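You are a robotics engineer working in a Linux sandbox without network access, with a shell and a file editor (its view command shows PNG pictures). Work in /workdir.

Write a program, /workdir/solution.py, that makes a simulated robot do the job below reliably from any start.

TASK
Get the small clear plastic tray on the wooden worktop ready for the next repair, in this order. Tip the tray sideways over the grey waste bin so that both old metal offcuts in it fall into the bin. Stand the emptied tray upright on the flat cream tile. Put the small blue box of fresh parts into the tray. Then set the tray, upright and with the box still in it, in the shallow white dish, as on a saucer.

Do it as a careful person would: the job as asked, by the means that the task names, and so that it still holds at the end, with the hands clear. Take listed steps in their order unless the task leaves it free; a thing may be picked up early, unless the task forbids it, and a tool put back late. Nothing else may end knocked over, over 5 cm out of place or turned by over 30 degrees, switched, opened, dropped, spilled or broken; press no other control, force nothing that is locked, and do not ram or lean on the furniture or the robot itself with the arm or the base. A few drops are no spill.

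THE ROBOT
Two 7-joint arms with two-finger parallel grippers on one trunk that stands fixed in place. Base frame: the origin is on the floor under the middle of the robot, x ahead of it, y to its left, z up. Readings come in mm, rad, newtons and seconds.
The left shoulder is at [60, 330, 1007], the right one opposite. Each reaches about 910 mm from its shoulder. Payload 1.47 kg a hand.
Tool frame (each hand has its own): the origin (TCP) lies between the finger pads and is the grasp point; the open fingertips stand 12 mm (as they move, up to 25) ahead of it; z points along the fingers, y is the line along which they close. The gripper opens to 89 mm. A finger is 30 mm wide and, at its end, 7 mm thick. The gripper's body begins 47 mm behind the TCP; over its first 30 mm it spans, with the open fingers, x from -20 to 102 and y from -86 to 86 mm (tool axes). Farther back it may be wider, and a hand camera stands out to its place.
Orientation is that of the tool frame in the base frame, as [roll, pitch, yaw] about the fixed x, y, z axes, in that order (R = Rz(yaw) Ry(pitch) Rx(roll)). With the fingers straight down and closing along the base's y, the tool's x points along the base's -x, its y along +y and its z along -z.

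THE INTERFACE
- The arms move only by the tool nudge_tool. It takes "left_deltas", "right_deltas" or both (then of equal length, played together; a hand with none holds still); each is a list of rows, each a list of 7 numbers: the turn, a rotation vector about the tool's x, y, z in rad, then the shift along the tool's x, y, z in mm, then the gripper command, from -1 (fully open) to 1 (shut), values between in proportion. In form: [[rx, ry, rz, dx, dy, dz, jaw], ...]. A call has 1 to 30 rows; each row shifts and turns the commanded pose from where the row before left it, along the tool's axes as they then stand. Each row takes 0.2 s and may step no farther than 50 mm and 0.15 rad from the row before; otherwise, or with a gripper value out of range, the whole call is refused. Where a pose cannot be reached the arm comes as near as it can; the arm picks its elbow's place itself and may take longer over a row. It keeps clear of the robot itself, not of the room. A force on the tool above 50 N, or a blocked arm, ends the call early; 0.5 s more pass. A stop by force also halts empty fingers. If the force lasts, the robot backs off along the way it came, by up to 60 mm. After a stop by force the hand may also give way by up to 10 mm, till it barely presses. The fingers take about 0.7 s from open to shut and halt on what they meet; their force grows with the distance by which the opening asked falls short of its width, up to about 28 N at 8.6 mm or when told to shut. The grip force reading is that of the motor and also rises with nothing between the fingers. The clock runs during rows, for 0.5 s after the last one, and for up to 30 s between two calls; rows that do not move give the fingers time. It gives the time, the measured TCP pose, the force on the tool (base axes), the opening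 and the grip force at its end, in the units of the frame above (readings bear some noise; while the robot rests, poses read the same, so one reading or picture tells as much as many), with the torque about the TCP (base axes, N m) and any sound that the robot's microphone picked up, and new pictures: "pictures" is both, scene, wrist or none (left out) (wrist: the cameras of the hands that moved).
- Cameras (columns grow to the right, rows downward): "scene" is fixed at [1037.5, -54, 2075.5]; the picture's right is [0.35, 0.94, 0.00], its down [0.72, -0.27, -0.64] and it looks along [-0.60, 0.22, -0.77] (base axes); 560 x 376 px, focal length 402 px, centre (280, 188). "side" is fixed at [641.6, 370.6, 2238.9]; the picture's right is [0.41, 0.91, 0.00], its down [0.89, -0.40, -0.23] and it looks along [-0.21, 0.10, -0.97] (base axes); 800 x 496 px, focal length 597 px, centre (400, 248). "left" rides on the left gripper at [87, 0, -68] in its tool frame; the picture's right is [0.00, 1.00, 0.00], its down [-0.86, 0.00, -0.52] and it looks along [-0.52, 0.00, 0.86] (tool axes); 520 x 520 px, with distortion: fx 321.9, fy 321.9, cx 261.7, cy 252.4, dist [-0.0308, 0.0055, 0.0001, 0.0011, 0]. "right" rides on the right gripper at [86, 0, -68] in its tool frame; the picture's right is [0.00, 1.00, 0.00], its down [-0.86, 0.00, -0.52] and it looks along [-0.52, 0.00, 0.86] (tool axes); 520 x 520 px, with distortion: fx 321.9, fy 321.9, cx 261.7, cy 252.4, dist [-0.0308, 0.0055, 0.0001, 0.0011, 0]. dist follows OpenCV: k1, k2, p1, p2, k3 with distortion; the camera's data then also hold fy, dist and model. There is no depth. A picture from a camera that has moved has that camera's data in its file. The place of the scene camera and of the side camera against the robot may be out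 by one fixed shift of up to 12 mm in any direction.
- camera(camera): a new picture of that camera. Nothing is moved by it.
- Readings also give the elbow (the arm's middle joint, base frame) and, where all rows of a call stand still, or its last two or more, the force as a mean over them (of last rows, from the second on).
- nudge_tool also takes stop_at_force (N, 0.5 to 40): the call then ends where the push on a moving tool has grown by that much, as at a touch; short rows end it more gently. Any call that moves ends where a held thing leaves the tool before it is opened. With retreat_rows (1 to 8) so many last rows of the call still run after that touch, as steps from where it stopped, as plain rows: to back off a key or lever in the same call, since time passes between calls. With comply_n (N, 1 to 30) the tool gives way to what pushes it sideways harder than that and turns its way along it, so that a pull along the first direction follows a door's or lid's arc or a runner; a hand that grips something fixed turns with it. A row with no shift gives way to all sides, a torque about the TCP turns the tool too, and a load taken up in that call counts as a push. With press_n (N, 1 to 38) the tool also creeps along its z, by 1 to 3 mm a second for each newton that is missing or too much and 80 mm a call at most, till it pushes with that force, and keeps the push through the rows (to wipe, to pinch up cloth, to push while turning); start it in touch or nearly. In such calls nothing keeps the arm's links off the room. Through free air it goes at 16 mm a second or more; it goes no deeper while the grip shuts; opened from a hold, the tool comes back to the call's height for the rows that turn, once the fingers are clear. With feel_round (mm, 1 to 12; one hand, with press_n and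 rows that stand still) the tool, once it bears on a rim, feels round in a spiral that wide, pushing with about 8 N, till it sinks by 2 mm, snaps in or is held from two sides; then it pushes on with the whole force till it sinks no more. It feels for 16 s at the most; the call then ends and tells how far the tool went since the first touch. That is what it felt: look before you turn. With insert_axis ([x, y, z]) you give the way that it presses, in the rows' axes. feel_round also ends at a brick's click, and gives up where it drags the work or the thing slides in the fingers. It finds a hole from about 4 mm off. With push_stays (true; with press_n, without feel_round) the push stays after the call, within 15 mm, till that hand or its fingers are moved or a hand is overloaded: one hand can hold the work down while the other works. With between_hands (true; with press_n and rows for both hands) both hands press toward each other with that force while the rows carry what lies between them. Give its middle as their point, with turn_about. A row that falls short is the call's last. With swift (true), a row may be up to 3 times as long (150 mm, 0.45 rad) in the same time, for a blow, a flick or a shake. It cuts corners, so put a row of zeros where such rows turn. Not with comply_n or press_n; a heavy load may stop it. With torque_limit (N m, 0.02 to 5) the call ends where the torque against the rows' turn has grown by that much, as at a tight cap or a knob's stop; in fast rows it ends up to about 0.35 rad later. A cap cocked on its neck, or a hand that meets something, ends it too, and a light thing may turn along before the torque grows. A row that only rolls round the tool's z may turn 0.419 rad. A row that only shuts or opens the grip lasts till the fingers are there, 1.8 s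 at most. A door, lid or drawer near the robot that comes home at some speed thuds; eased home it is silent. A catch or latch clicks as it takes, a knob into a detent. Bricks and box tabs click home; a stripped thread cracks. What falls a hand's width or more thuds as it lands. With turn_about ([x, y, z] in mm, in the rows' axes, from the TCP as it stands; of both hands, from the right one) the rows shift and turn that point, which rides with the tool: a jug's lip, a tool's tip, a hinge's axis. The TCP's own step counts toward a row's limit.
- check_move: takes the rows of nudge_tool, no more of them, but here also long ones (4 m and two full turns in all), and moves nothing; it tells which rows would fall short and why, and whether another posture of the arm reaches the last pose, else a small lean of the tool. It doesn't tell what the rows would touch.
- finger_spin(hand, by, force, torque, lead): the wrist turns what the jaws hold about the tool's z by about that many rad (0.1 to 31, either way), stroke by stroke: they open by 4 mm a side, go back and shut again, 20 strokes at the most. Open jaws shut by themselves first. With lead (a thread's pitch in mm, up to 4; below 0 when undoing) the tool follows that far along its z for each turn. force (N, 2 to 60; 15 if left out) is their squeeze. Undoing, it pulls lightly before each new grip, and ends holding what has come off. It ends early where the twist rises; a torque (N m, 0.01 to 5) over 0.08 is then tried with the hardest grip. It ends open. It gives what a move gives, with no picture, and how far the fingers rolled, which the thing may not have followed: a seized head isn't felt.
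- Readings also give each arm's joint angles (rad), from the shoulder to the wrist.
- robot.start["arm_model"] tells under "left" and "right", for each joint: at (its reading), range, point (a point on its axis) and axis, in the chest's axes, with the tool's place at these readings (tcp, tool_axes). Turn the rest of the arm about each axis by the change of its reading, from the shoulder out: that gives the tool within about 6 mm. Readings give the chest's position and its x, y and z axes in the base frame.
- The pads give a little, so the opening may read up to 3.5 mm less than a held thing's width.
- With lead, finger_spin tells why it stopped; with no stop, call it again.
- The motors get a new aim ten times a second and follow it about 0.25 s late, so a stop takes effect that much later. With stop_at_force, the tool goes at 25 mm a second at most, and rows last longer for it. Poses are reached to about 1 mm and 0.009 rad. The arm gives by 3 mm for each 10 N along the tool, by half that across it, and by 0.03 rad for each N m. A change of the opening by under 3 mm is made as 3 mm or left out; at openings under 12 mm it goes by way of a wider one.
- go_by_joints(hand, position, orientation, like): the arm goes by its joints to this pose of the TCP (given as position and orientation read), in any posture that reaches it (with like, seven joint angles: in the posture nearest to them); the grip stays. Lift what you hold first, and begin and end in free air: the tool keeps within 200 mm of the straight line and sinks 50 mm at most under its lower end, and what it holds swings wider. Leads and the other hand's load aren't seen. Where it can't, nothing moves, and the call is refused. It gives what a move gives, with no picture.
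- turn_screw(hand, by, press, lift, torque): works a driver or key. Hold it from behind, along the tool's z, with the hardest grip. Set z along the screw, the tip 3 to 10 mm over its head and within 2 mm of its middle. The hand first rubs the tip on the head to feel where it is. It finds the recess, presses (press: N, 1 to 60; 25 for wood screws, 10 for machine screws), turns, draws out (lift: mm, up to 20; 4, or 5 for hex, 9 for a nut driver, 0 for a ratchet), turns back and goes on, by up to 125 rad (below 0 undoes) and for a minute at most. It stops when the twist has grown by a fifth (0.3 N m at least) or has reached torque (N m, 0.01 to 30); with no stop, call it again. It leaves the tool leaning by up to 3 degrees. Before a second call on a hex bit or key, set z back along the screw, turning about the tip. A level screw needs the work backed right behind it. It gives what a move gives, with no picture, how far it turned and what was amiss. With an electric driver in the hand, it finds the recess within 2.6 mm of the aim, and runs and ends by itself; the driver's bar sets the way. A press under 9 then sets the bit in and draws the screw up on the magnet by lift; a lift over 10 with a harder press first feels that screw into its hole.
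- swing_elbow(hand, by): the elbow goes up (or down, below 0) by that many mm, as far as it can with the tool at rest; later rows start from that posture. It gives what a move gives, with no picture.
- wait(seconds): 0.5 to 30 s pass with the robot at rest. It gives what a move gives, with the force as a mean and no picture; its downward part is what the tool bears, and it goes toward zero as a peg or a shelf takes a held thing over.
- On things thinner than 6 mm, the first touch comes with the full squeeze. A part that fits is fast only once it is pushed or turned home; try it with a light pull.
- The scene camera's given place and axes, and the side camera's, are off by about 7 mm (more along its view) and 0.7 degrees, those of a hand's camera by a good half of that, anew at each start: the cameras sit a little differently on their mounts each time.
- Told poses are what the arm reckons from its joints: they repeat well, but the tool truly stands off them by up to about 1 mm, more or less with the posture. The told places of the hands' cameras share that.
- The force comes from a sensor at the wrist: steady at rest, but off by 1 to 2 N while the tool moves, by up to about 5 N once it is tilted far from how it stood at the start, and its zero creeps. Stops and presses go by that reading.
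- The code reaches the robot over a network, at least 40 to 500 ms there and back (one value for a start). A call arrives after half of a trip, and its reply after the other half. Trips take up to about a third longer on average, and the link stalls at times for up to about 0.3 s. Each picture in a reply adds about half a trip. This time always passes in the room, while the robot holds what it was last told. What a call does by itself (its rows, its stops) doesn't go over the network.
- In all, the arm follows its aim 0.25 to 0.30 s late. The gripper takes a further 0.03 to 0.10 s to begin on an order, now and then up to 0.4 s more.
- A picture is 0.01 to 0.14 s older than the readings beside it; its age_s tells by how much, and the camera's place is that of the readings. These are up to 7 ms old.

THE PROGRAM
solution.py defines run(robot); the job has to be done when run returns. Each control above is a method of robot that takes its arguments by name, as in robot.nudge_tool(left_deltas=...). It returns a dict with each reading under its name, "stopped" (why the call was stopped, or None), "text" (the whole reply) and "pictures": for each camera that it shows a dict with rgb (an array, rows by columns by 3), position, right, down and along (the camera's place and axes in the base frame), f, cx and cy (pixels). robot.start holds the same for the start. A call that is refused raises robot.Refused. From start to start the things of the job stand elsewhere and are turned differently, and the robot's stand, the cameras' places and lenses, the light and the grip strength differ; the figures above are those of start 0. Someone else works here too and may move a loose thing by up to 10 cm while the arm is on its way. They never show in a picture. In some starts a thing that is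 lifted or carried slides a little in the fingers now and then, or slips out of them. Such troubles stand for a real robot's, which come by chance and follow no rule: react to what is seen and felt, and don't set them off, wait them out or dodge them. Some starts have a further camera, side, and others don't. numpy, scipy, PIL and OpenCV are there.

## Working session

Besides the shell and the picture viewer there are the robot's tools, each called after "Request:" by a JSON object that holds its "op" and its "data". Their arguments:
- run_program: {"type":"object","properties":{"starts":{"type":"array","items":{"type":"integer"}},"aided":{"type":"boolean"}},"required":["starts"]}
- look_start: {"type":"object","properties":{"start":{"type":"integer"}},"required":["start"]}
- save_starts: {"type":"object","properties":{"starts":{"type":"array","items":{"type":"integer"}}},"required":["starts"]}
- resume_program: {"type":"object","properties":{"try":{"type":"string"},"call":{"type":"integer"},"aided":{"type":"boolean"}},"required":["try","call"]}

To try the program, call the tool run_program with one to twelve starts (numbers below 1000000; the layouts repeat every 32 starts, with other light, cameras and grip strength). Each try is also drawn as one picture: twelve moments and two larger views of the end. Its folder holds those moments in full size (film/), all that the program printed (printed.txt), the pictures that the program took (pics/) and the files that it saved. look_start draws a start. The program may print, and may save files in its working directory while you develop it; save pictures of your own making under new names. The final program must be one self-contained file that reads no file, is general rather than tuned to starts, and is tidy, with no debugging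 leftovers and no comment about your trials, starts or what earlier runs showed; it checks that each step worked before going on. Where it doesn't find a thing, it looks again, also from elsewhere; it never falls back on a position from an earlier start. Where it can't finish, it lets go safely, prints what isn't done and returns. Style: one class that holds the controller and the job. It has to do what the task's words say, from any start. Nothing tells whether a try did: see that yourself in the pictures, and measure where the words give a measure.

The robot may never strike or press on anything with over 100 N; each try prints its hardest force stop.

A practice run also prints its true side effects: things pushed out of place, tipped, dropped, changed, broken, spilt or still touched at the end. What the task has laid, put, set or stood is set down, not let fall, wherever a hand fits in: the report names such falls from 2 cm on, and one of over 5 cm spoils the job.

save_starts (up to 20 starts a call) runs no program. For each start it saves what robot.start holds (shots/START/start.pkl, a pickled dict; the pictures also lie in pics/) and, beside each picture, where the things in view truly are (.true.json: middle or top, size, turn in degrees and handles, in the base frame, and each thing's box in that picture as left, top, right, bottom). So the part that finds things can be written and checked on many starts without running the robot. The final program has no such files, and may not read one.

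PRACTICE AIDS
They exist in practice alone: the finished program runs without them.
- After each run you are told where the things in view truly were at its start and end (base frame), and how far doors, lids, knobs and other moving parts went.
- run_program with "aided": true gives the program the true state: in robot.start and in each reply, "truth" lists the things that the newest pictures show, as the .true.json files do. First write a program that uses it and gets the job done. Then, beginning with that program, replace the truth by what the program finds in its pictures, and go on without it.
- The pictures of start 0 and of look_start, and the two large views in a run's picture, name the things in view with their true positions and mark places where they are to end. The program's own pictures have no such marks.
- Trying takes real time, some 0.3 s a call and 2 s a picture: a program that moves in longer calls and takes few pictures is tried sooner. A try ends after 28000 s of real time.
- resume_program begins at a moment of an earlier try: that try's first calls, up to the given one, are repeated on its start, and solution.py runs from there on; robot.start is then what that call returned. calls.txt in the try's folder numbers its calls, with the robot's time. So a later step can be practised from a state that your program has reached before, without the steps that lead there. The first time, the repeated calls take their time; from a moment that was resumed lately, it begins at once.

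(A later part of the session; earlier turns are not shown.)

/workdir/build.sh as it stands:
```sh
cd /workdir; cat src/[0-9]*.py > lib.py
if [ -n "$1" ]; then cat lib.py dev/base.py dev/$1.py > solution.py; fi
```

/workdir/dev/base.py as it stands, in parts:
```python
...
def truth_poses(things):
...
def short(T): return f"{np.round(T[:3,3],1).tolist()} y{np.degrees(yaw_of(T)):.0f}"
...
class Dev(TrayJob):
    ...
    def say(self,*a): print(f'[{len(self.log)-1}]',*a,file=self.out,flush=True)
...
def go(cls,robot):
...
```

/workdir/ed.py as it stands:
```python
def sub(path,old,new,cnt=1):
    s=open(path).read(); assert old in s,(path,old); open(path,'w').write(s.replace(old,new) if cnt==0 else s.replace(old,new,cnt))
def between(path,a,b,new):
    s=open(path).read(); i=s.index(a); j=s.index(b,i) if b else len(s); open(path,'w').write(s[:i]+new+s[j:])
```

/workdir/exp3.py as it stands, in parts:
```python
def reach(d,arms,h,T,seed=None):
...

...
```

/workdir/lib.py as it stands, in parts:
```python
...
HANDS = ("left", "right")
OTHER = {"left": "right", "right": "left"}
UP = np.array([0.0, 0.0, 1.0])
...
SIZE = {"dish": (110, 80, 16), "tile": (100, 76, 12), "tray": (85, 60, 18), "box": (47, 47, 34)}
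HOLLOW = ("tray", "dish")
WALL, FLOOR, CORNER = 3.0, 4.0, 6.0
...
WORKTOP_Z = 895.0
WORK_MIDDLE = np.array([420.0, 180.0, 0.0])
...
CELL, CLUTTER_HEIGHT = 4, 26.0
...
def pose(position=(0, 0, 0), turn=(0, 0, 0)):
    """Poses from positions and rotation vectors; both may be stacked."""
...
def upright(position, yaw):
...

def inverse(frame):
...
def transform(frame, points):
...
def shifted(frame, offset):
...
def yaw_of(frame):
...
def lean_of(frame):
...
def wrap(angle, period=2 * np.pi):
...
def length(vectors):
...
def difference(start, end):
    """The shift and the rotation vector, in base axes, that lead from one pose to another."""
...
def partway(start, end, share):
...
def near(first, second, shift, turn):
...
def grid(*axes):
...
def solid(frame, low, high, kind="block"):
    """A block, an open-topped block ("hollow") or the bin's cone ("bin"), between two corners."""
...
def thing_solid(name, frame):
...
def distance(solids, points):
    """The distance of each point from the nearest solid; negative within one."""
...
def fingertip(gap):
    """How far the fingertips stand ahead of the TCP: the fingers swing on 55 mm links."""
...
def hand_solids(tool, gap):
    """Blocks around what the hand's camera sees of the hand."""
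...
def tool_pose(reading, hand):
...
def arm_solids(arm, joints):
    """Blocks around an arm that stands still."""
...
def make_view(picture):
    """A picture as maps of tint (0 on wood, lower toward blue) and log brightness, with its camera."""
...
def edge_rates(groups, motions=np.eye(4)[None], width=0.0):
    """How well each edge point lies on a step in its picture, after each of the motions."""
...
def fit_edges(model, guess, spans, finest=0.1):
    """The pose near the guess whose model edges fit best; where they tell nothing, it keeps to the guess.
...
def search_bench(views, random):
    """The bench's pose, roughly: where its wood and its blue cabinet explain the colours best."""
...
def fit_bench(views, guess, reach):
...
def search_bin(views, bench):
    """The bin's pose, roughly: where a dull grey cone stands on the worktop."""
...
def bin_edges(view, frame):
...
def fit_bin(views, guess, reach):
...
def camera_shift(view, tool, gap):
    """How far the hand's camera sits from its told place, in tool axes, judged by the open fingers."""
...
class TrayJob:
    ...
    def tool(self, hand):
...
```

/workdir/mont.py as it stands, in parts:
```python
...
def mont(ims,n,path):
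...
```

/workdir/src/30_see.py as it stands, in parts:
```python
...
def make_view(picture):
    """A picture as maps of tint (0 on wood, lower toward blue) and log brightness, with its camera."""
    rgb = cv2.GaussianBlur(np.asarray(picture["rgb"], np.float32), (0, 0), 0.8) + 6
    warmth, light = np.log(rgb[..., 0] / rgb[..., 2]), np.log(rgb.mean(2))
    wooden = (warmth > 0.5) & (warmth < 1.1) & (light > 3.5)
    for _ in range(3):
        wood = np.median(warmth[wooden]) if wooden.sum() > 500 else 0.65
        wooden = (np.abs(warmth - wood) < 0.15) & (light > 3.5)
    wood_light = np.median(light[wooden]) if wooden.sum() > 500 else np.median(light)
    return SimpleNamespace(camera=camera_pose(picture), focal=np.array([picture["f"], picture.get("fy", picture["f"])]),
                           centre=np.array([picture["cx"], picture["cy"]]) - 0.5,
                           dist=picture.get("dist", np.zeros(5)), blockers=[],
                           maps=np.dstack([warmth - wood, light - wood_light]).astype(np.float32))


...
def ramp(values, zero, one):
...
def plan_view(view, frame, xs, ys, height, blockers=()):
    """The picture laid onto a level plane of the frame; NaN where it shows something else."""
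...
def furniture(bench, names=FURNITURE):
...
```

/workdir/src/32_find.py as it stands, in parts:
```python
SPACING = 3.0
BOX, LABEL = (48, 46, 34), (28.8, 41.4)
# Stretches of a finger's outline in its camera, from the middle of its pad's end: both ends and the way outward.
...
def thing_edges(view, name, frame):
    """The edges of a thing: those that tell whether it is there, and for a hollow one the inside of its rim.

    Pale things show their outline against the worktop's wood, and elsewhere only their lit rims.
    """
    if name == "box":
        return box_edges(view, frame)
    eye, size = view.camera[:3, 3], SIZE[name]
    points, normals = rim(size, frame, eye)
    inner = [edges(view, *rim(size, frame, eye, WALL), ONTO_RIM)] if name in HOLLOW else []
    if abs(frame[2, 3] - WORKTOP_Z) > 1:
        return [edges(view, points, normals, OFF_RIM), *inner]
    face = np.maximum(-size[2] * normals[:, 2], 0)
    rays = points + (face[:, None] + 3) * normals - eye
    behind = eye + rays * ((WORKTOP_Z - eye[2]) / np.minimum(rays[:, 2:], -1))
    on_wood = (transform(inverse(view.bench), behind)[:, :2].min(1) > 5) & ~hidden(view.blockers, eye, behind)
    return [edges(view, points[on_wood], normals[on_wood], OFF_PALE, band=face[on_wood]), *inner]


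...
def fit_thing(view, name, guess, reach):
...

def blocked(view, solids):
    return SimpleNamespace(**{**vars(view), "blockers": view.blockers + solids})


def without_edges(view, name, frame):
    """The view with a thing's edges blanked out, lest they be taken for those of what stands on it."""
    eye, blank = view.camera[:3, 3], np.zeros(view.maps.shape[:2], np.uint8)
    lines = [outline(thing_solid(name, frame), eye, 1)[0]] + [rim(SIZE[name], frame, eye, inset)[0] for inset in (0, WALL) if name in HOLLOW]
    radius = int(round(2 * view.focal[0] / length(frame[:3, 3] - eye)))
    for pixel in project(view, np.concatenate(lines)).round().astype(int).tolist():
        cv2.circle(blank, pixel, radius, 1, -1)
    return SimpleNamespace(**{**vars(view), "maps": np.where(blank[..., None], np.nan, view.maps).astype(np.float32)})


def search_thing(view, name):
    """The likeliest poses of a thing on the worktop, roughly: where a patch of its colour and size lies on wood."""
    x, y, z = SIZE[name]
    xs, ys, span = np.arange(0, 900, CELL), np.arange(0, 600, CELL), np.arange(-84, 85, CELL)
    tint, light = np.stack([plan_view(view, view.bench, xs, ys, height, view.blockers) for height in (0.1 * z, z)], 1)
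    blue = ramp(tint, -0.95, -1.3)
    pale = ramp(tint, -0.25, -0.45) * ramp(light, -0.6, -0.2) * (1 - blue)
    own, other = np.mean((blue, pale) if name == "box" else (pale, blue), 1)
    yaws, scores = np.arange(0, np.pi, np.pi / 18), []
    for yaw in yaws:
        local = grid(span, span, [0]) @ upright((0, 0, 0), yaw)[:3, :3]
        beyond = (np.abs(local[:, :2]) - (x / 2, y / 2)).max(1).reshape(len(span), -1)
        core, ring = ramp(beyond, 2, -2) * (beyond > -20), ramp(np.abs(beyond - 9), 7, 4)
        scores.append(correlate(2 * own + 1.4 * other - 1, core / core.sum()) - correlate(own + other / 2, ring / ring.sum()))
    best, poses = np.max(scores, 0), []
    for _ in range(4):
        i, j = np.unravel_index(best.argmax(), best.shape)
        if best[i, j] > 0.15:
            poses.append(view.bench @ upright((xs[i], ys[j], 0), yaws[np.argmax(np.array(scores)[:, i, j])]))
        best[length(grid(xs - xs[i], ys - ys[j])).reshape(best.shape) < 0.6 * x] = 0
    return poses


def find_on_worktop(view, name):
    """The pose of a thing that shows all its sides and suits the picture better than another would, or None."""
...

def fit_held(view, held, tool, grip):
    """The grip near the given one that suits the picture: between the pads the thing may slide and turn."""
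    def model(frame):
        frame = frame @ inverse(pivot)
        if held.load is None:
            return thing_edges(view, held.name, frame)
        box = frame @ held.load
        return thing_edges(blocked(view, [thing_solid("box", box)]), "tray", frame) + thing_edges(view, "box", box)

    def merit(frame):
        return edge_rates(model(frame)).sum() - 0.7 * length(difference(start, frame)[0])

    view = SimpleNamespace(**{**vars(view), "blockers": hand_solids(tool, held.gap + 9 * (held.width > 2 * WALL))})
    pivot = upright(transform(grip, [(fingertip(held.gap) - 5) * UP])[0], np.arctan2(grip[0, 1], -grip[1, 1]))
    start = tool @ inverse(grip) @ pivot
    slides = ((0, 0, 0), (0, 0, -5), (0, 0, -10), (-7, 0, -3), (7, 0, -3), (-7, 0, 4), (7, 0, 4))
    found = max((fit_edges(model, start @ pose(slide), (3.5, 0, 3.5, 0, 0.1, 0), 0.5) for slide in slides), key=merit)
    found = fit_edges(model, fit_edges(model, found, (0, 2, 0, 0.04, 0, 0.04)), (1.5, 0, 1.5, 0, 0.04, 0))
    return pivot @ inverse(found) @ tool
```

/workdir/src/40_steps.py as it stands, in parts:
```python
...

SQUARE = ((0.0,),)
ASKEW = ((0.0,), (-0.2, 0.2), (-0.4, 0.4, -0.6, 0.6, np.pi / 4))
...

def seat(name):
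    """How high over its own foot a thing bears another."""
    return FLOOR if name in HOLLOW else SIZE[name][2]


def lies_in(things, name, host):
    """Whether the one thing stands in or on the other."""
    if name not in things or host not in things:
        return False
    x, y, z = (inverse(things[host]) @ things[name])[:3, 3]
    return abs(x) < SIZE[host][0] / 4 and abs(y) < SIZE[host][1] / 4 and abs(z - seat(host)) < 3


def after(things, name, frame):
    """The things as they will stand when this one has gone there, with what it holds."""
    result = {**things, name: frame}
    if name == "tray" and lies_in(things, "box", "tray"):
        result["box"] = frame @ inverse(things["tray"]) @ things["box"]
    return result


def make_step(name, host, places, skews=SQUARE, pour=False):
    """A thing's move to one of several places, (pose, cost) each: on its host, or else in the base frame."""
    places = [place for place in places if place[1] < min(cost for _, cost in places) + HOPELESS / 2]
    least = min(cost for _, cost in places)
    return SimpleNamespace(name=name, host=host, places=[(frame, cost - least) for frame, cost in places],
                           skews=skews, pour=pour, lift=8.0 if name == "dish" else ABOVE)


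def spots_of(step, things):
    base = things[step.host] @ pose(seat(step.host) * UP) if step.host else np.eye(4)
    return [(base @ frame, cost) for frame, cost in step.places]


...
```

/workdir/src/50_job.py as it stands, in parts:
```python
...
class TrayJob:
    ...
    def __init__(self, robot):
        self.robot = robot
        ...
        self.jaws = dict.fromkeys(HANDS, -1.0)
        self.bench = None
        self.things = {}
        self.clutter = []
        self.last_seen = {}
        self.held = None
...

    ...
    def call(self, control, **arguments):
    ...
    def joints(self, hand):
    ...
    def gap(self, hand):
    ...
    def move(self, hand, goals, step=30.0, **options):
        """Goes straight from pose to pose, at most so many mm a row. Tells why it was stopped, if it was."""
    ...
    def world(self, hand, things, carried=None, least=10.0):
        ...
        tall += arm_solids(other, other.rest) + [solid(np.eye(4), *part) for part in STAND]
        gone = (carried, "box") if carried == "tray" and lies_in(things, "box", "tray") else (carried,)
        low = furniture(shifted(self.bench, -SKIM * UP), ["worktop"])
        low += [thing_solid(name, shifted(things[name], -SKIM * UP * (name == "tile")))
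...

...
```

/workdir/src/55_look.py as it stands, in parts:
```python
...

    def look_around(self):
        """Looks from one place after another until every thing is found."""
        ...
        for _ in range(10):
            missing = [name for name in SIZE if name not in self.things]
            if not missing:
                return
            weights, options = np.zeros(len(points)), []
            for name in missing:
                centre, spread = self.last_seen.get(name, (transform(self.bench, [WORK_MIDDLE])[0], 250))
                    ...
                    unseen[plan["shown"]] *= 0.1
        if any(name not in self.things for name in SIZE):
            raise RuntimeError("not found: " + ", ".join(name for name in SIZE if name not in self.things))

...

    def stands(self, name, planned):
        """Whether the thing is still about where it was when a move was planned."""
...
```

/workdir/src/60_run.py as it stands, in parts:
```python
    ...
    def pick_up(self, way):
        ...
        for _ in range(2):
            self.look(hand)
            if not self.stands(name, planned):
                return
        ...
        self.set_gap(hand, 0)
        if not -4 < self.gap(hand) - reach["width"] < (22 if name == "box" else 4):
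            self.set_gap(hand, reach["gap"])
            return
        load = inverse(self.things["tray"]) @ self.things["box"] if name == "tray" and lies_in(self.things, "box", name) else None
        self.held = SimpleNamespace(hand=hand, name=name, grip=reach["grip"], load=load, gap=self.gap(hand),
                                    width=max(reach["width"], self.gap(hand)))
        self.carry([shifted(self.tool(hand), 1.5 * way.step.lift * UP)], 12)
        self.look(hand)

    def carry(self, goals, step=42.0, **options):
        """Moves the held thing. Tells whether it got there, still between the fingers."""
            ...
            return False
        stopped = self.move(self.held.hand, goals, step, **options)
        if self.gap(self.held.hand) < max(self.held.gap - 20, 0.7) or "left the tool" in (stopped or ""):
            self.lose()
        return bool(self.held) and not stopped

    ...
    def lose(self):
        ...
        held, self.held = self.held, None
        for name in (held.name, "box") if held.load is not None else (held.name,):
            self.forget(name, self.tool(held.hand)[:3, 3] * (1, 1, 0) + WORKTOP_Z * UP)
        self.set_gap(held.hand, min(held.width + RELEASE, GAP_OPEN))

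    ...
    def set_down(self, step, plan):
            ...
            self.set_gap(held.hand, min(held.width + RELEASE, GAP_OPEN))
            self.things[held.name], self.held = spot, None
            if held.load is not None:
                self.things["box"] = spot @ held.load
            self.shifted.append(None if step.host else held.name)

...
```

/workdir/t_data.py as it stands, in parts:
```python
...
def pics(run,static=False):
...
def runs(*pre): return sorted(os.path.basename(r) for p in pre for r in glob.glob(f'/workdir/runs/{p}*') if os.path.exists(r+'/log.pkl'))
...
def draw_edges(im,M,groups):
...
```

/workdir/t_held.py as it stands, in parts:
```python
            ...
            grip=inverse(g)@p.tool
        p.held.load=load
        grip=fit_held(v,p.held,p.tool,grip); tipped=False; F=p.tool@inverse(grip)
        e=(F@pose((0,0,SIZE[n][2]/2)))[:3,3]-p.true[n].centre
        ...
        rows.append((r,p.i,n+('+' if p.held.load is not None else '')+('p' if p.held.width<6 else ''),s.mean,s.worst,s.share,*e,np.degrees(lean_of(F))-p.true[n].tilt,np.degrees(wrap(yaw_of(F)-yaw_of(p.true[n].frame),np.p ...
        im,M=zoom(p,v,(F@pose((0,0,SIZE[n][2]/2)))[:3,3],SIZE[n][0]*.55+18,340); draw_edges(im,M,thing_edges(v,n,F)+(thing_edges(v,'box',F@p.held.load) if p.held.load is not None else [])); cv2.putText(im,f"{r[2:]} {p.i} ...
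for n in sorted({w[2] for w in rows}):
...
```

View /workdir/view/m.png

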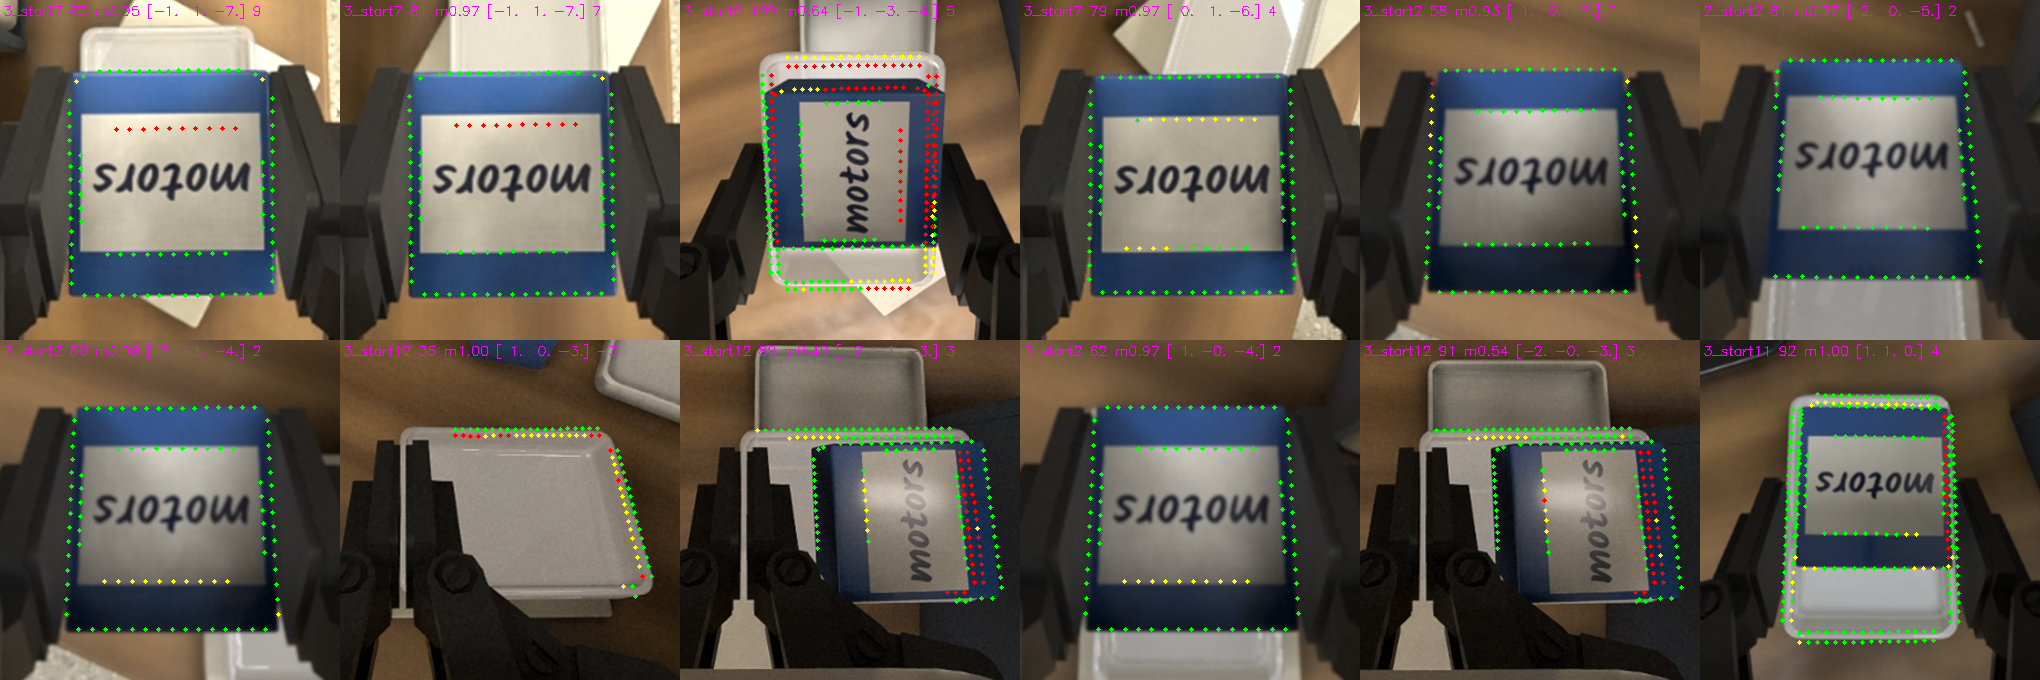

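```bash
cd /workdir; export OMP_NUM_THREADS=1 OPENBLAS_NUM_THREADS=1
python - <<'E'
from ed import *
f='src/32_find.py'
sub(f,'(48, 46, 34), (28.8, 41.4)','(47.6, 45.6, 34), (29.8, 41.4)')
between(f,'def fit_held',None,'''def held_view(view, held, tool):
    """The view with the hand as its only blocker. Round something wide, the pads' faces are a clear backdrop."""
    return SimpleNamespace(**{**vars(view), "blockers": hand_solids(tool, held.gap + 9 * (held.width > 2 * WALL))})


def fit_held(view, held, tool):
    """The held thing's pose near where it was last: between the pads it may slide and turn."""
    def model(frame):
        frame = frame @ inverse(pivot)
        if held.load is None:
            return thing_edges(view, held.name, frame)
        box = frame @ held.load
        return thing_edges(blocked(view, [thing_solid("box", box)]), "tray", frame) + thing_edges(view, "box", box)

    def merit(frame):
        rates = edge_rates(model(frame))
        return 100 * rates.sum() / max(rates.size, 1) - 0.7 * length(difference(start, frame)[0])

    grip = held.grip
    pivot = upright(transform(grip, [(fingertip(held.gap) - 5) * UP])[0], np.arctan2(grip[0, 1], -grip[1, 1]))
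    start = tool @ inverse(grip) @ pivot
    slides = ((0, 0, 0), (0, 0, -5), (0, 0, -10), (-7, 0, -3), (7, 0, -3), (-7, 0, 4), (7, 0, 4))
    found = max((fit_edges(model, start @ pose(slide), (3.5, 0, 3.5, 0, 0.1, 0), 0.5) for slide in slides), key=merit)
    found = fit_edges(model, fit_edges(model, found, (0, 2, 0, 0.04, 0, 0.04)), (1.5, 0, 1.5, 0, 0.04, 0))
    return (found if merit(found) > merit(start) + 3 else start) @ inverse(pivot)
''')
f='t_held.py'
sub(f,'''        p.held.load=load
        grip=fit_held(v,p.held,p.tool,grip); tipped=False; F=p.tool@inverse(grip)''','''        p.held.load=load; p.held.grip=grip; v=held_view(v,p.held,p.tool)
        if load is not None:
            F=fit_held(v,p.held,p.tool); p.held.grip=inverse(F)@p.tool
            load=p.held.load=inverse(F)@fit_thing(v,'box',F@load,6).frame
        F=fit_held(v,p.held,p.tool); tipped=False; grip=inverse(F)@p.tool''')
sub(f,"draw_edges(im,M,thing_edges(v,n,F)+","draw_edges(im,M,thing_edges(v if load is None else blocked(v,[thing_solid('box',F@load)]),n,F)+")
E
sh build.sh; python t_held.py
```

```text
box 58 mean [0.77 0.93 0.98] share [0.86 0.96] xy [0.7 1.8 2.8] z [-5.9 -2.3 -0.2  0.2  0.7] tilt [-1.9  0.1  2.   2.4] yaw 1.3
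dishp 18 mean [1. 1. 1.] share [0.42 0.43] xy [0.7 1.3 1.7] z [-1.4 -1.  -0.   0.4  0.6] tilt [-0.9  0.1  1.2  1.9] yaw 0.8
tray 66 mean [0.75 0.84 0.97] share [0.64 0.85] xy [0.6 1.2 2.4] z [-1.6 -1.  -0.2  0.2  1.3] tilt [-2.  -0.6  1.3  1.9] yaw 1.1
tray+ 34 mean [0.72 0.76 0.95] share [0.68 0.85] xy [0.5 1.1 1.4] z [-0.8 -0.5 -0.   0.3  0.6] tilt [-0.9  0.4  2.5  3.4] yaw 1.1
tray+p 18 mean [0.12 0.17 0.47] share [0.36 0.39] xy [0.6 1.9 2.1] z [-3.6 -3.1 -1.1  0.   0.3] tilt [-1.4 -0.8  1.9  2.7] yaw 1.1
trayp 42 mean [0.7  0.81 0.99] share [0.37 0.4 ] xy [0.7 1.8 2.3] z [-1.9 -1.  -0.   0.8  1.7] tilt [-3.4 -0.6  0.9  1.3] yaw 0.6
```

View /workdir/view/m.png

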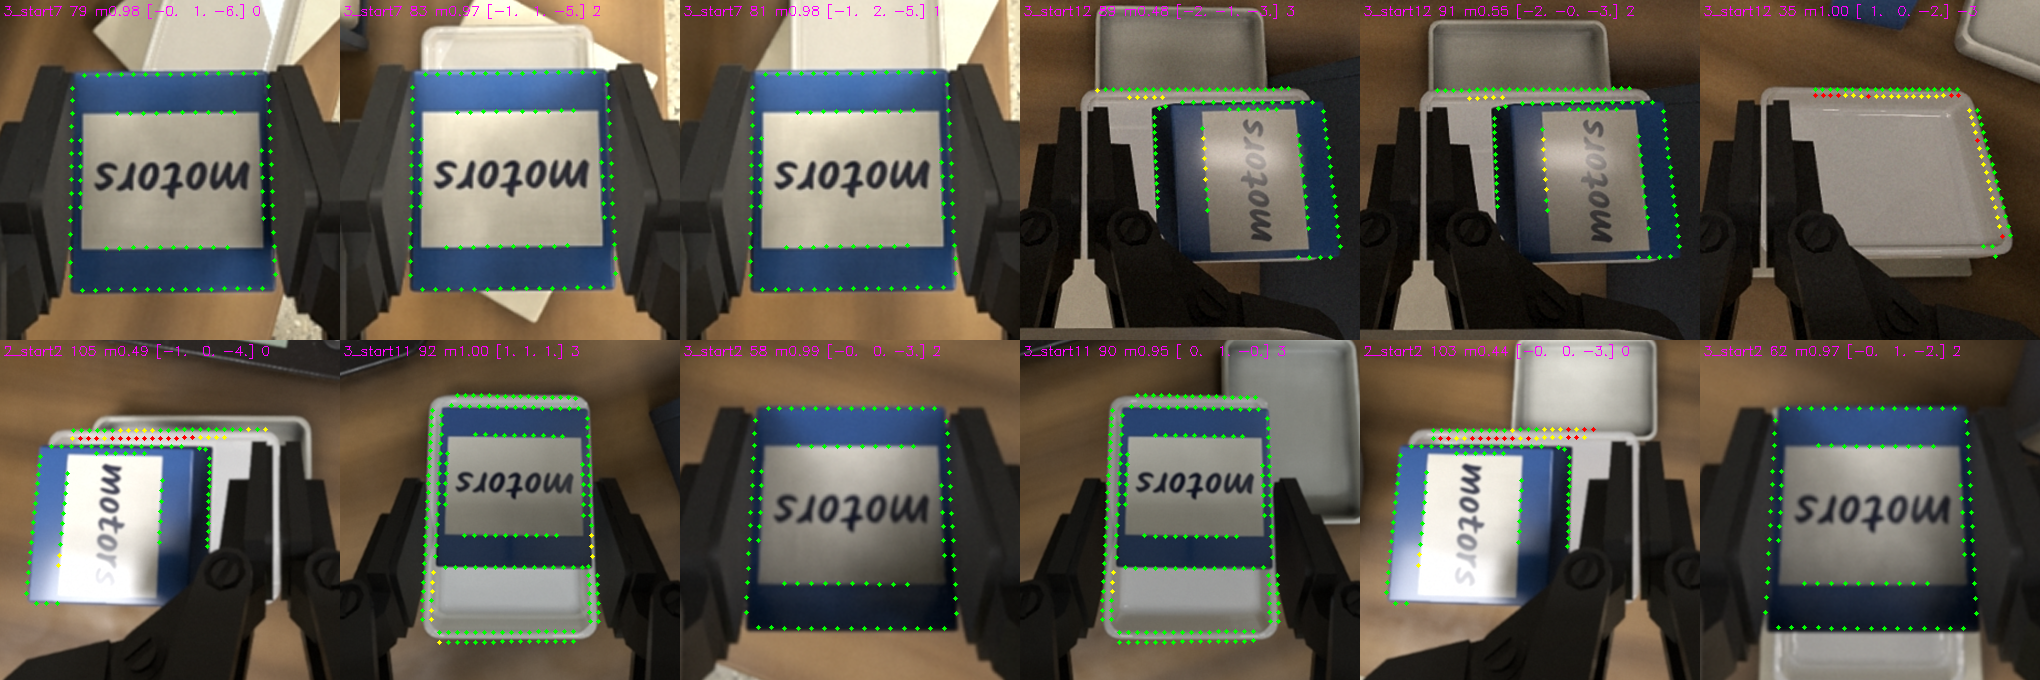

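```bash
cd /workdir; export OMP_NUM_THREADS=1 OPENBLAS_NUM_THREADS=1
grep -h MOVED runs/01[23]*/dev.txt | awk '{print}' | head -8
cat > t_bench.py <<'E'
from t_common import *
np.set_printoptions(suppress=True,linewidth=200,precision=1)
rows=[]
for s in list(range(0,31,2)):
    d,T,B=load(s); V={}
    for c,p in d['pictures'].items():
        v=V[c]=make_view(p)
        if c in HANDS:
            t=tool_pose(d,c); v.camera=shifted(v.camera,t[:3,:3]@camera_shift(v,t,d[c+'_finger_gap'])); v.blockers=hand_solids(t,d[c+'_finger_gap'])
    vs=[V[c] for c in ('scene','left','right')]; t0=time.time()
    b=fit_bench(vs,search_bench(vs,np.random.default_rng(0)),40); bn=fit_bin(vs,search_bin(vs,b),30)
    b2=fit_bench(vs[1:],b,20); bn2=fit_bin(vs[1:],bn,20)
    e=lambda b:np.append((b@pose(WORK_MIDDLE)-B@pose(WORK_MIDDLE))[:2,3],np.degrees(yaw_of(b)-yaw_of(B)))
    print(s,e(b),e(b2),(bn-T['bin'])[:2,3],(bn2-T['bin'])[:2,3],[sum(len(g.points) for g in bin_edges(v,bn2)) for v in vs],f'{time.time()-t0:.1f}s')
E
python t_bench.py
```

```text
[93] MOVED box [764.0, -278.0, 911.0] y75 -> [946.0, -190.0, 987.0] y135
[101] MOVED box [946.0, -190.0, 987.0] y135 -> [763.0, -278.0, 974.0] y75
[53] MOVED box [627.0, -139.0, 895.0] y-117 -> [982.0, -225.0, 987.0] y135
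[61] MOVED box [982.0, -225.0, 987.0] y135 -> [627.0, -139.0, 895.0] y-117
[120] MOVED tray [739.0, 431.0, 899.0] y42 -> [697.0, 393.0, 1039.0] y42
[120] MOVED box [747.8, 437.3, 903.0] y-138 -> [706.0, 399.0, 1043.0] y-138
[120] MOVED dish [739.0, 431.0, 895.0] y-138 -> [697.0, 393.0, 1035.0] y-138
[97] MOVED tray [863.0, -193.0, 899.0] y-25 -> [798.0, -163.0, 1028.0] y-25
0 [  0.9 -14.2   0.1] [0.4 3.3 0.3] [ -0.5 -13.3] [-0.8 -1.2] [179, 66, 0] 0.6s
2 [12.5  5.9 -0.2] [ 4.2 -2.6 -0.1] [-1.   0.1] [-1.1  0.2] [178, 57, 31] 0.7s
4 [-14.3   9.5  -0. ] [ 0.9 -1.2 -0.2] [-17.1  -1.7] [-2.1 -1.9] [180, 110, 0] 0.6s
6 [ -4.7 -10.4  -0.4] [ 2.4 -4.3 -0.4] [-17.1   4.5] [-0.8 -3.2] [180, 62, 33] 0.7s
8 [-23.2  -6.3  -1.2] [ 2.3 -2.1 -0.4] [-18.4  -0.8] [-3.4  4.1] [178, 46, 36] 0.7s
10 [-20.7   0.7   0. ] [ 0.5 -5.1 -0.6] [-21.3  -0.9] [-1.3  2.6] [180, 99, 16] 0.7s
12 [ 1.4 -0.7 -0.4] [ 3.7 -1.3  0.2] [1.9 0.8] [0.5 3.5] [178, 94, 27] 0.7s
14 [ 4.3 -2.2  0.6] [10.   2.7 -0.1] [ 0.1 -0.4] [-2.7 -0.3] [177, 83, 30] 0.7s
16 [ 0.7 22.4  0.6] [8.4 0.3 0.3] [-6.8 19.6] [-1.8 -0.4] [177, 87, 36] 0.8s
18 [-27.    1.7  -0.5] [ 0.2 -1.9 -0.7] [-0.9 -1.6] [-0.8 -1.7] [179, 54, 46] 0.7s
20 [-1.6 -5.3 -0.3] [7.5 1.1 0.1] [-0.7  0.2] [-0.5  1.5] [179, 49, 47] 0.8s
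22 [ 2.5  4.6 -0.3] [2.  0.1 0. ] [ 0.8 16.9] [-5.   2.4] [177, 91, 16] 0.8s
24 [6.9 8.  0.6] [ 0.1 -1.6  0.2] [-7.5 12.2] [-3.3  4.5] [177, 87, 21] 0.7s
26 [-14.8 -11.5   0.7] [5.1 3.2 0.5] [-23.8  -6.9] [-2.7 -0.2] [175, 50, 38] 0.7s
28 [7.2 0.4 0.1] [ 3.8 -3.5  0.1] [5.6 5.3] [-1.5  2.9] [181, 84, 10] 0.7s
30 [ 0.5 -2.5 -0.3] [ 2.4 -4.2 -0.4] [-2.5  0.3] [-0.9 -1. ] [178, 42, 41] 0.7s
```

```bash
cd /workdir; export OMP_NUM_THREADS=1 OPENBLAS_NUM_THREADS=1
cat > t_pv.py <<'E'
from t_data import *
from mont import mont
ims=[]
for r in runs('013')[:8]:
    p=[p for p in pics(r) if p.phase=='look_around'][0]; ims.append(cv2.resize(p.pic['rgb'],(400,400),interpolation=cv2.INTER_AREA))
mont(ims,4,'view/m.png')
E
python t_pv.py
```

```text
(no output)
```

View /workdir/view/m.png

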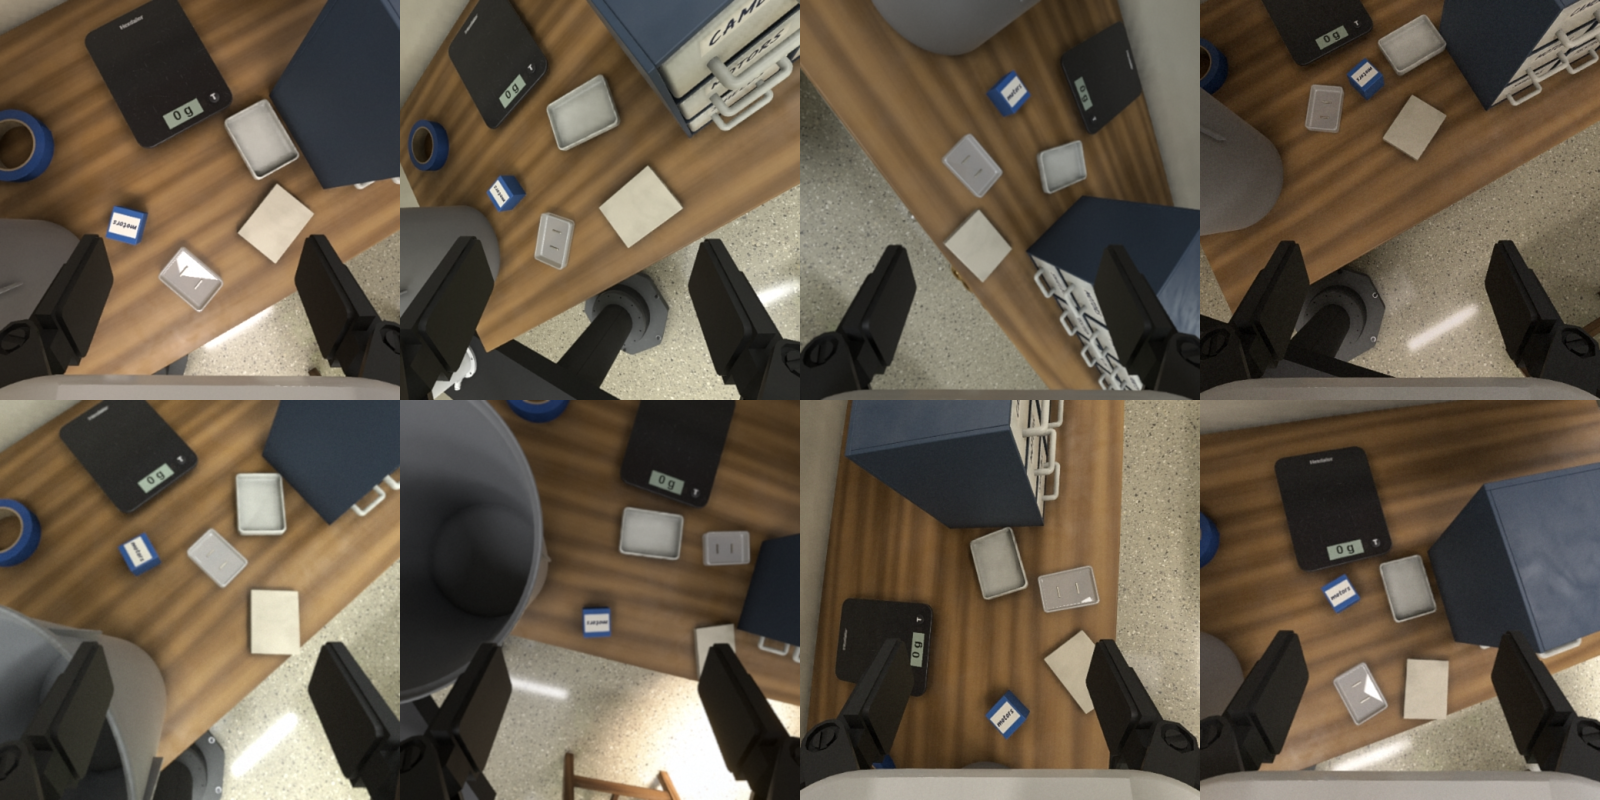

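```bash
cd /workdir; export OMP_NUM_THREADS=1 OPENBLAS_NUM_THREADS=1
python - <<'E'
from ed import *
f='src/32_find.py'
sub(f,'''    if abs(frame[2, 3] - WORKTOP_Z) > 1:''','''    if view.bench is None or abs(frame[2, 3] - WORKTOP_Z) > 1:''')
sub(f,'''def blocked(view, solids):
    return SimpleNamespace(**{**vars(view), "blockers": view.blockers + solids})
''','''def altered(record, **fields):
    return SimpleNamespace(**{**vars(record), **fields})


def blocked(view, solids):
    return altered(view, blockers=view.blockers + solids)
''')
sub(f,'''SimpleNamespace(**{**vars(view), "maps": np.where(blank[..., None], np.nan, view.maps).astype(np.float32)})''','''altered(view, maps=np.where(blank[..., None], np.nan, view.maps).astype(np.float32))''')
between(f,'def held_view',None,'''def find_on_host(view, name, seat_frame, reach):
    """The pose of a thing that stands within so many mm of the middle of its host's seat, or None."""
    shifts, guesses = grid(*[np.arange(-reach, reach + 1, 3)] * 2, [0]), []
    for yaw in np.arange(0, np.pi / (1 + (name == "box")), np.pi / 24):
        frame = seat_frame @ upright((0, 0, 0), yaw)
        scores = edge_rates(thing_edges(view, name, frame), pose(shifts), 1.5).sum(1)
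        guesses.append((scores.max(), shifted(frame, shifts[scores.argmax()])))
    seen = fit_thing(view, name, max(guesses, key=lambda guess: guess[0])[1], 3)
    return seen.frame if seen.sides >= 3 and seen.mean > 1.3 * ON_HOST[name] else None


def fit_held(view, held, guess):
    """The held thing's pose near the guess: between the pads it may slide and turn."""
    def model(frame):
        frame = frame @ inverse(pivot)
        if held.load is None:
            return thing_edges(view, held.name, frame)
        box = frame @ held.load
        return thing_edges(blocked(view, [thing_solid("box", box)]), "tray", frame) + thing_edges(view, "box", box)

    def merit(frame):
        rates = edge_rates(model(frame))
        return 100 * rates.sum() / max(rates.size, 1) - 0.7 * length(difference(start, frame)[0])

    view, grip = altered(view, bench=None), held.grip
    pivot = upright(contact(held), np.arctan2(grip[0, 1], -grip[1, 1]))
    start = guess @ pivot
    slides = ((0, 0, 0), (0, 0, -5), (0, 0, -10), (-7, 0, -3), (7, 0, -3), (-7, 0, 4), (7, 0, 4))
    found = max((fit_edges(model, start @ pose(slide), (3.5, 0, 3.5, 0, 0.1, 0), 0.5) for slide in slides), key=merit)
    found = fit_edges(model, fit_edges(model, found, (0, 2, 0, 0.04, 0, 0.04)), (1.5, 0, 1.5, 0, 0.04, 0))
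    return (found if merit(found) > merit(start) + 3 else start) @ inverse(pivot)


def contact(held):
    """The middle between the pads' ends, in the held thing's frame."""
    return transform(held.grip, [(fingertip(held.gap) - 5) * UP])[0]


def clutter_votes(view):
    """For each cell of the worktop, 1 where the picture shows something dark or blue, and -1 where it shows wood."""
    tint, light = plan_view(view, view.bench, *WORK_CELLS, 0, view.blockers)
    shown = cv2.erode(np.isfinite(tint).astype(np.uint8), np.ones((5, 5))) > 0
    return shown * (1.0 * ((tint < -0.35) & ((light < -0.6) | (tint < -0.95))) - (tint > -0.25))


def clutter_solids(bench, taken):
    """The worktop's taken cells as one low solid, with specks left out and holes filled."""
    taken = cv2.morphologyEx(taken.astype(np.uint8), cv2.MORPH_OPEN, np.ones((4, 4)))
    contours, _ = cv2.findContours(taken, cv2.RETR_EXTERNAL, cv2.CHAIN_APPROX_SIMPLE)
    cv2.drawContours(taken, contours, -1, 1, -1)
    body = solid(bench, (0, 0, 0), (0, 0, CLUTTER_HEIGHT), "map")
    body.field = CELL * (cv2.distanceTransform(1 - taken, cv2.DIST_L2, 5) - cv2.distanceTransform(taken, cv2.DIST_L2, 5))
    return [body] if contours else []
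''')
sub(f,'''    xs, ys, span = np.arange(0, 900, CELL), np.arange(0, 600, CELL), np.arange(-84, 85, CELL)''','''    (xs, ys), span = WORK_CELLS, np.arange(-84, 85, CELL)''')
sub(f,'''BOX, LABEL =''','''WORK_CELLS = np.arange(0, 900, CELL), np.arange(0, 600, CELL)
# How well its outline suits a picture at the least, where a thing stands on its host.
ON_HOST = {"tray": 0.2, "box": 0.45}
BOX, LABEL =''')
sub('src/30_see.py','blockers=[],\n','blockers=[], bench=None,\n')
sub('src/40_steps.py','''def seat(name):
    """How high over its own foot a thing bears another."""
    return FLOOR if name in HOLLOW else SIZE[name][2]
''','''def seat(name):
    """Where in its own frame a thing bears another."""
    return pose((FLOOR if name in HOLLOW else SIZE[name][2]) * UP)
''')
sub('src/40_steps.py','''    x, y, z = (inverse(things[host]) @ things[name])[:3, 3]
    return abs(x) < SIZE[host][0] / 4 and abs(y) < SIZE[host][1] / 4 and abs(z - seat(host)) < 3
''','''    x, y, z = (inverse(things[host] @ seat(host)) @ things[name])[:3, 3]
    return abs(x) < SIZE[host][0] / 2 and abs(y) < SIZE[host][1] / 2 and abs(z) < 2


def host_of(things, name):
    return next((host for host in HOSTS.get(name, ()) if lies_in(things, name, host)), None)


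def riders(things, name):
    """What stands on a thing, and what on that."""
    return [rider for other in HOSTS if host_of(things, other) == name for rider in (other, *riders(things, other))]
''')
between('src/40_steps.py','def after(','def make_step','''def after(things, name, frame):
    """The things as they will stand when this one has gone there, with what it bears."""
    return {**things, name: frame, **{rider: frame @ inverse(things[name]) @ things[rider] for rider in riders(things, name)}}


''')
sub('src/40_steps.py','pose(seat(step.host) * UP)','seat(step.host)')
sub('src/40_steps.py','SQUARE =','HOSTS = {"tray": ("tile", "dish"), "box": ("tray",)}\nSQUARE =')
f='src/50_job.py'
sub(f,'''        self.bench = None
        self.things = {}
        self.clutter = []
''','''        self.camera_shifts = {}
        self.bench = None
        self.overviews = []
        self.things = {}
        self.votes = 0
        self.clutter = []
''')
sub(f,'''        gone = (carried, "box") if carried == "tray" and lies_in(things, "box", "tray") else (carried,)
''','''        gone = (carried, *riders(things, carried)) if carried else ()
''')
f='src/55_look.py'
sub(f,'''    def look_around(self):''','''    def view(self, camera, picture=None):
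        """A picture of that camera, new unless given, with the camera's place put right."""
        view = make_view(picture or self.call("camera", camera=camera)["pictures"][camera])
        view.bench = self.bench
        if camera in HANDS:
            tool, wide = self.tool(camera), self.held and self.held.width > 2 * WALL
            view.camera = shifted(view.camera, tool[:3, :3] @ self.camera_shifts[camera])
            view.blockers = hand_solids(tool, self.gap(camera) + (9 if wide else 0))
        return view

    def survey(self):
        """Finds where the hands' cameras really sit, and the bench and the bin."""
        pictures = self.robot.start["pictures"]
        for hand, arm in self.arms.items():
            self.camera_shifts[hand] = camera_shift(make_view(pictures[hand]), self.tool(hand), self.gap(hand))
            arm.camera = shifted(arm.camera, self.camera_shifts[hand])
        self.overviews = [self.view(hand, pictures[hand]) for hand in HANDS]
        views = self.overviews + [self.view(camera, pictures[camera]) for camera in pictures if camera not in HANDS]
        self.bench = fit_bench(self.overviews, fit_bench(views, search_bench(views, self.random), 40), 25)
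        self.things["bin"] = fit_bin(self.overviews, fit_bin(views, search_bin(views, self.bench), 30), 25)

    def look(self, hand, overview=False):
        """Takes a picture with the hand's camera and brings all that is known up to date."""
        view = self.view(hand)
        if overview:
            self.overviews.append(view)
            view.bench = self.bench = fit_bench(self.overviews, self.bench, 10)
        if self.held:
            self.watch_held(view)
        view = blocked(view, furniture(self.bench, ("cabinet", "handles", "shelf"))
                       + arm_solids(self.arms[OTHER[hand]], self.joints(OTHER[hand])))
        for name in self.loose():
            if name in self.things:
                self.track(view, name)
        for name in self.missing():
            self.search(view, name)
        if "box" in self.things and not self.held:
            self.map_clutter(view)

    def loose(self):
        """The things that are not in a hand."""
        carried = (self.held.name, *riders(self.things, self.held.name)) if self.held else ()
        return [name for name in SIZE if name not in carried]

    def missing(self):
        return [name for name in self.loose() if name not in self.things]

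    def view_of(self, view, name, host=None):
        """The view with all blanked out that could hide a thing or be taken for it."""
        below = (name, host, host_of(self.things, host))
        view = blocked(view, [thing_solid(other, frame) for other, frame in self.things.items() if other not in below])
        return without_edges(view, host, self.things[host]) if host and name == "tray" else view

    def track(self, view, name):
        """Refines where a thing stands as far as the picture shows it, or forgets it if it has gone."""
        frame, host = self.things[name], host_of(self.things, name)
        away = length(frame[:3, 3] - view.camera[:3, 3])
        seen = fit_thing(self.view_of(view, name, host), name, frame, 4 if host else 7)
        if away > 480 or seen.share < 0.2 or not seen.sides:
            return
        if seen.mean > ON_HOST[name] if host else seen.worst > 0.3:
            weight = 0.6 if host else max(ramp(away, 420, 220), 0.15)
            self.things = after(self.things, name, partway(frame, seen.frame, weight))
        elif seen.share > 0.3:
            self.forget(name)

    def search(self, view, name):
        """Looks for a missing thing on what may bear it, and then on the worktop."""
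        found = None
        for host in HOSTS.get(name, ()):
            if found is None and host in self.things and name in self.last_seen:
                found = find_on_host(self.view_of(view, name, host), name, self.things[host] @ seat(host), SIZE[host][0] // 4)
        if found is None:
            found = find_on_worktop(self.view_of(view, name), name)
        if found is not None:
            self.things[name] = found

    def forget(self, name):
        for gone in (name, *riders(self.things, name)):
            self.last_seen[gone] = self.things.pop(gone)[:3, 3] * (1, 1, 0) + WORKTOP_Z * UP, 120

    def map_clutter(self, view):
        """Notes where other things than those of the job lie on the worktop."""
        known = [thing_solid(name, frame) for name, frame in self.things.items()]
        cells = transform(self.bench, grid(*WORK_CELLS, [FLOOR / 2])).reshape(*map(len, WORK_CELLS), 3)
        self.votes = np.clip(self.votes + clutter_votes(blocked(view, known)), -1, 1.5) * (distance(known, cells) > CELL)
        self.clutter = clutter_solids(self.bench, self.votes > 0)

    def size_up(self):
        """Measures the grip while the gripped thing still stands, and how a fit of its free pose errs."""
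        held = self.held
        view, frame = self.view(held.hand), self.tool(held.hand) @ inverse(held.grip)
        frame = upright(np.append(frame[:2, 3], self.things[held.name][2, 3]), yaw_of(frame))
        self.things, host = after(self.things, held.name, frame), host_of(self.things, held.name)
        if held.load is not None:
            self.things["box"] = fit_thing(view, "box", self.things["box"], 4).frame
        frame = fit_thing(self.view_of(view, held.name, host), held.name, frame, 8 if held.name == "box" else 3).frame
        self.things[held.name], held.grip = frame, inverse(frame) @ self.tool(held.hand)
        if held.load is not None:
            held.load = inverse(frame) @ self.things["box"]
        held.bias = inverse(frame) @ fit_held(view, held, frame)

    def watch_held(self, view):
        """Follows how the held thing slides in the fingers, and the box in the held tray."""
        held, tool = self.held, self.tool(self.held.hand)
        shown = fit_held(view, held, tool @ inverse(held.grip) @ held.bias)
        frame = shown @ inverse(held.bias)
        self.things[held.name], held.grip = frame, inverse(frame) @ tool
        if held.load is not None:
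            held.load = inverse(shown) @ fit_thing(view, "box", shown @ held.load, 6).frame
            self.things["box"] = frame @ held.load

    def look_around(self):''')
sub(f,'''            missing = [name for name in SIZE if name not in self.things]
            if not missing:
                return
''','''            if not self.missing():
                return
''')
sub(f,'for name in missing:','for name in self.missing():')
sub(f,'self.look(hand)\n                    unseen','self.look(hand, overview=True)\n                    unseen')
between(f,'''        if any(name not in self.things for name in SIZE):''','    def stands','''        if self.missing():
            raise RuntimeError("not found: " + ", ".join(self.missing()))

''')
f='src/60_run.py'
between(f,'''        load = inverse(self.things["tray"])''','''        self.carry([shifted(self.tool(hand), 1.5''','''        load = inverse(self.things["tray"]) @ self.things["box"] if "box" in riders(self.things, name) else None
        self.held = SimpleNamespace(hand=hand, name=name, grip=reach["grip"], load=load, gap=self.gap(hand),
                                    width=max(reach["width"], self.gap(hand)))
        self.size_up()
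''')
sub(f,'''        stopped = self.move(self.held.hand, goals, step, **options)
''','''        stopped = self.move(self.held.hand, goals, step, **options)
        self.things = after(self.things, self.held.name, self.tool(self.held.hand) @ inverse(self.held.grip))
''')
sub(f,'''        for name in (held.name, "box") if held.load is not None else (held.name,):
            self.forget(name, self.tool(held.hand)[:3, 3] * (1, 1, 0) + WORKTOP_Z * UP)
''','''        self.forget(held.name)
''')
sub(f,'''            self.things[held.name], self.held = spot, None
            if held.load is not None:
                self.things["box"] = spot @ held.load
''','''            self.things, self.held = after(self.things, held.name, spot), None
''')
sub(f,"if not -4 < self.gap(hand)","if not -5.5 < self.gap(hand)")
sub(f,'''        if not -5.5 < self.gap(hand) - reach["width"] < (22 if name == "box" else 4):''','''        if self.gap(hand) < 1.5 or not -5.5 < self.gap(hand) - reach["width"] < (22 if name == "box" else 4):''')
E
cat > dev/real.py <<'E'
class Real(Dev):
    def truth(self):
        return truth_poses(self.log[-1][2].get('truth',[]))
    def look(self,hand,overview=False):
        before=dict(self.things); g=self.held and self.held.grip; t=time.process_time()
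        super().look(hand,overview); tr=self.truth(); out=[]
        self.log[-1][3]['after']=dict(things=dict(self.things),held=dict(vars(self.held)) if self.held else None,clutter=self.clutter,bench=self.bench)
        for n in SIZE:
            if n in before and n not in self.things: out.append(f'FORGOT {n}')
            elif n in self.things and n not in before: out.append(f'found {n} {short(self.things[n])}')
            elif n in self.things and n in self.loose() and not near(before[n],self.things[n],8,.15): out.append(f'JUMP {n} {short(before[n])} -> {short(self.things[n])}')
            if n in tr and n in self.things:
                e=(self.things[n]@pose((0,0,SIZE[n][2]/2))-tr[n]@pose((0,0,SIZE[n][2]/2)))[:3,3]; y=np.degrees(wrap(yaw_of(self.things[n])-yaw_of(tr[n]),np.pi/2 if n=='box' else np.pi))
                if length(e)>6 or abs(y)>4 and lean_of(self.things[n])<.3: out.append(f'ERR {n} {e.round(1)} {y:.0f}')
        if self.held and g is not None and not near(g,self.held.grip,2,.04):
            d=inverse(g)@self.held.grip; out.append(f'slid {self.held.name} {difference(g,self.held.grip)[0].round(1)} {np.degrees(length(difference(g,self.held.grip)[1])):.0f}deg contact z {contact(self.held)[2]:.1f}')
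        if out: self.say('  look',*out,sep=' ') if 0 else self.say('  look','; '.join(out))
    def size_up(self):
        g=self.held.grip; super().size_up(); h=self.held
        self.say(f'  grip {h.name} gap {h.gap} off {difference(g,h.grip)[0].round(1)} {np.degrees(difference(g,h.grip)[1][2]):.0f} bias {h.bias[:3,3].round(1)} {np.degrees(lean_of(h.bias)):.0f} contact z {contact(h)[2]:.1f}')
    if not hasattr(TrayJob,'tray_is_empty'):
        def tray_is_empty(self): return True
def run(robot): go(Real,robot)
E
sh build.sh real; python -c "import solution"; cat d.sh
```

```text
# dev log without the quiet lines
for r in "$@"; do echo "== $r"; grep -vE 'the force on the tool changed|\] (pick_up|pour|set_down)$|dish cost .* None$|held (tray|box|dish) d \[ *-?[012]\.[0-9]* +-?[012]\.[0-9]* +-?[012]\.[0-9]* *\]|  pour c' runs/$r/dev.txt | sed -E 's/ p\[.*F\[[^]]*\]//' | cut -c1-200 | uniq; done
```

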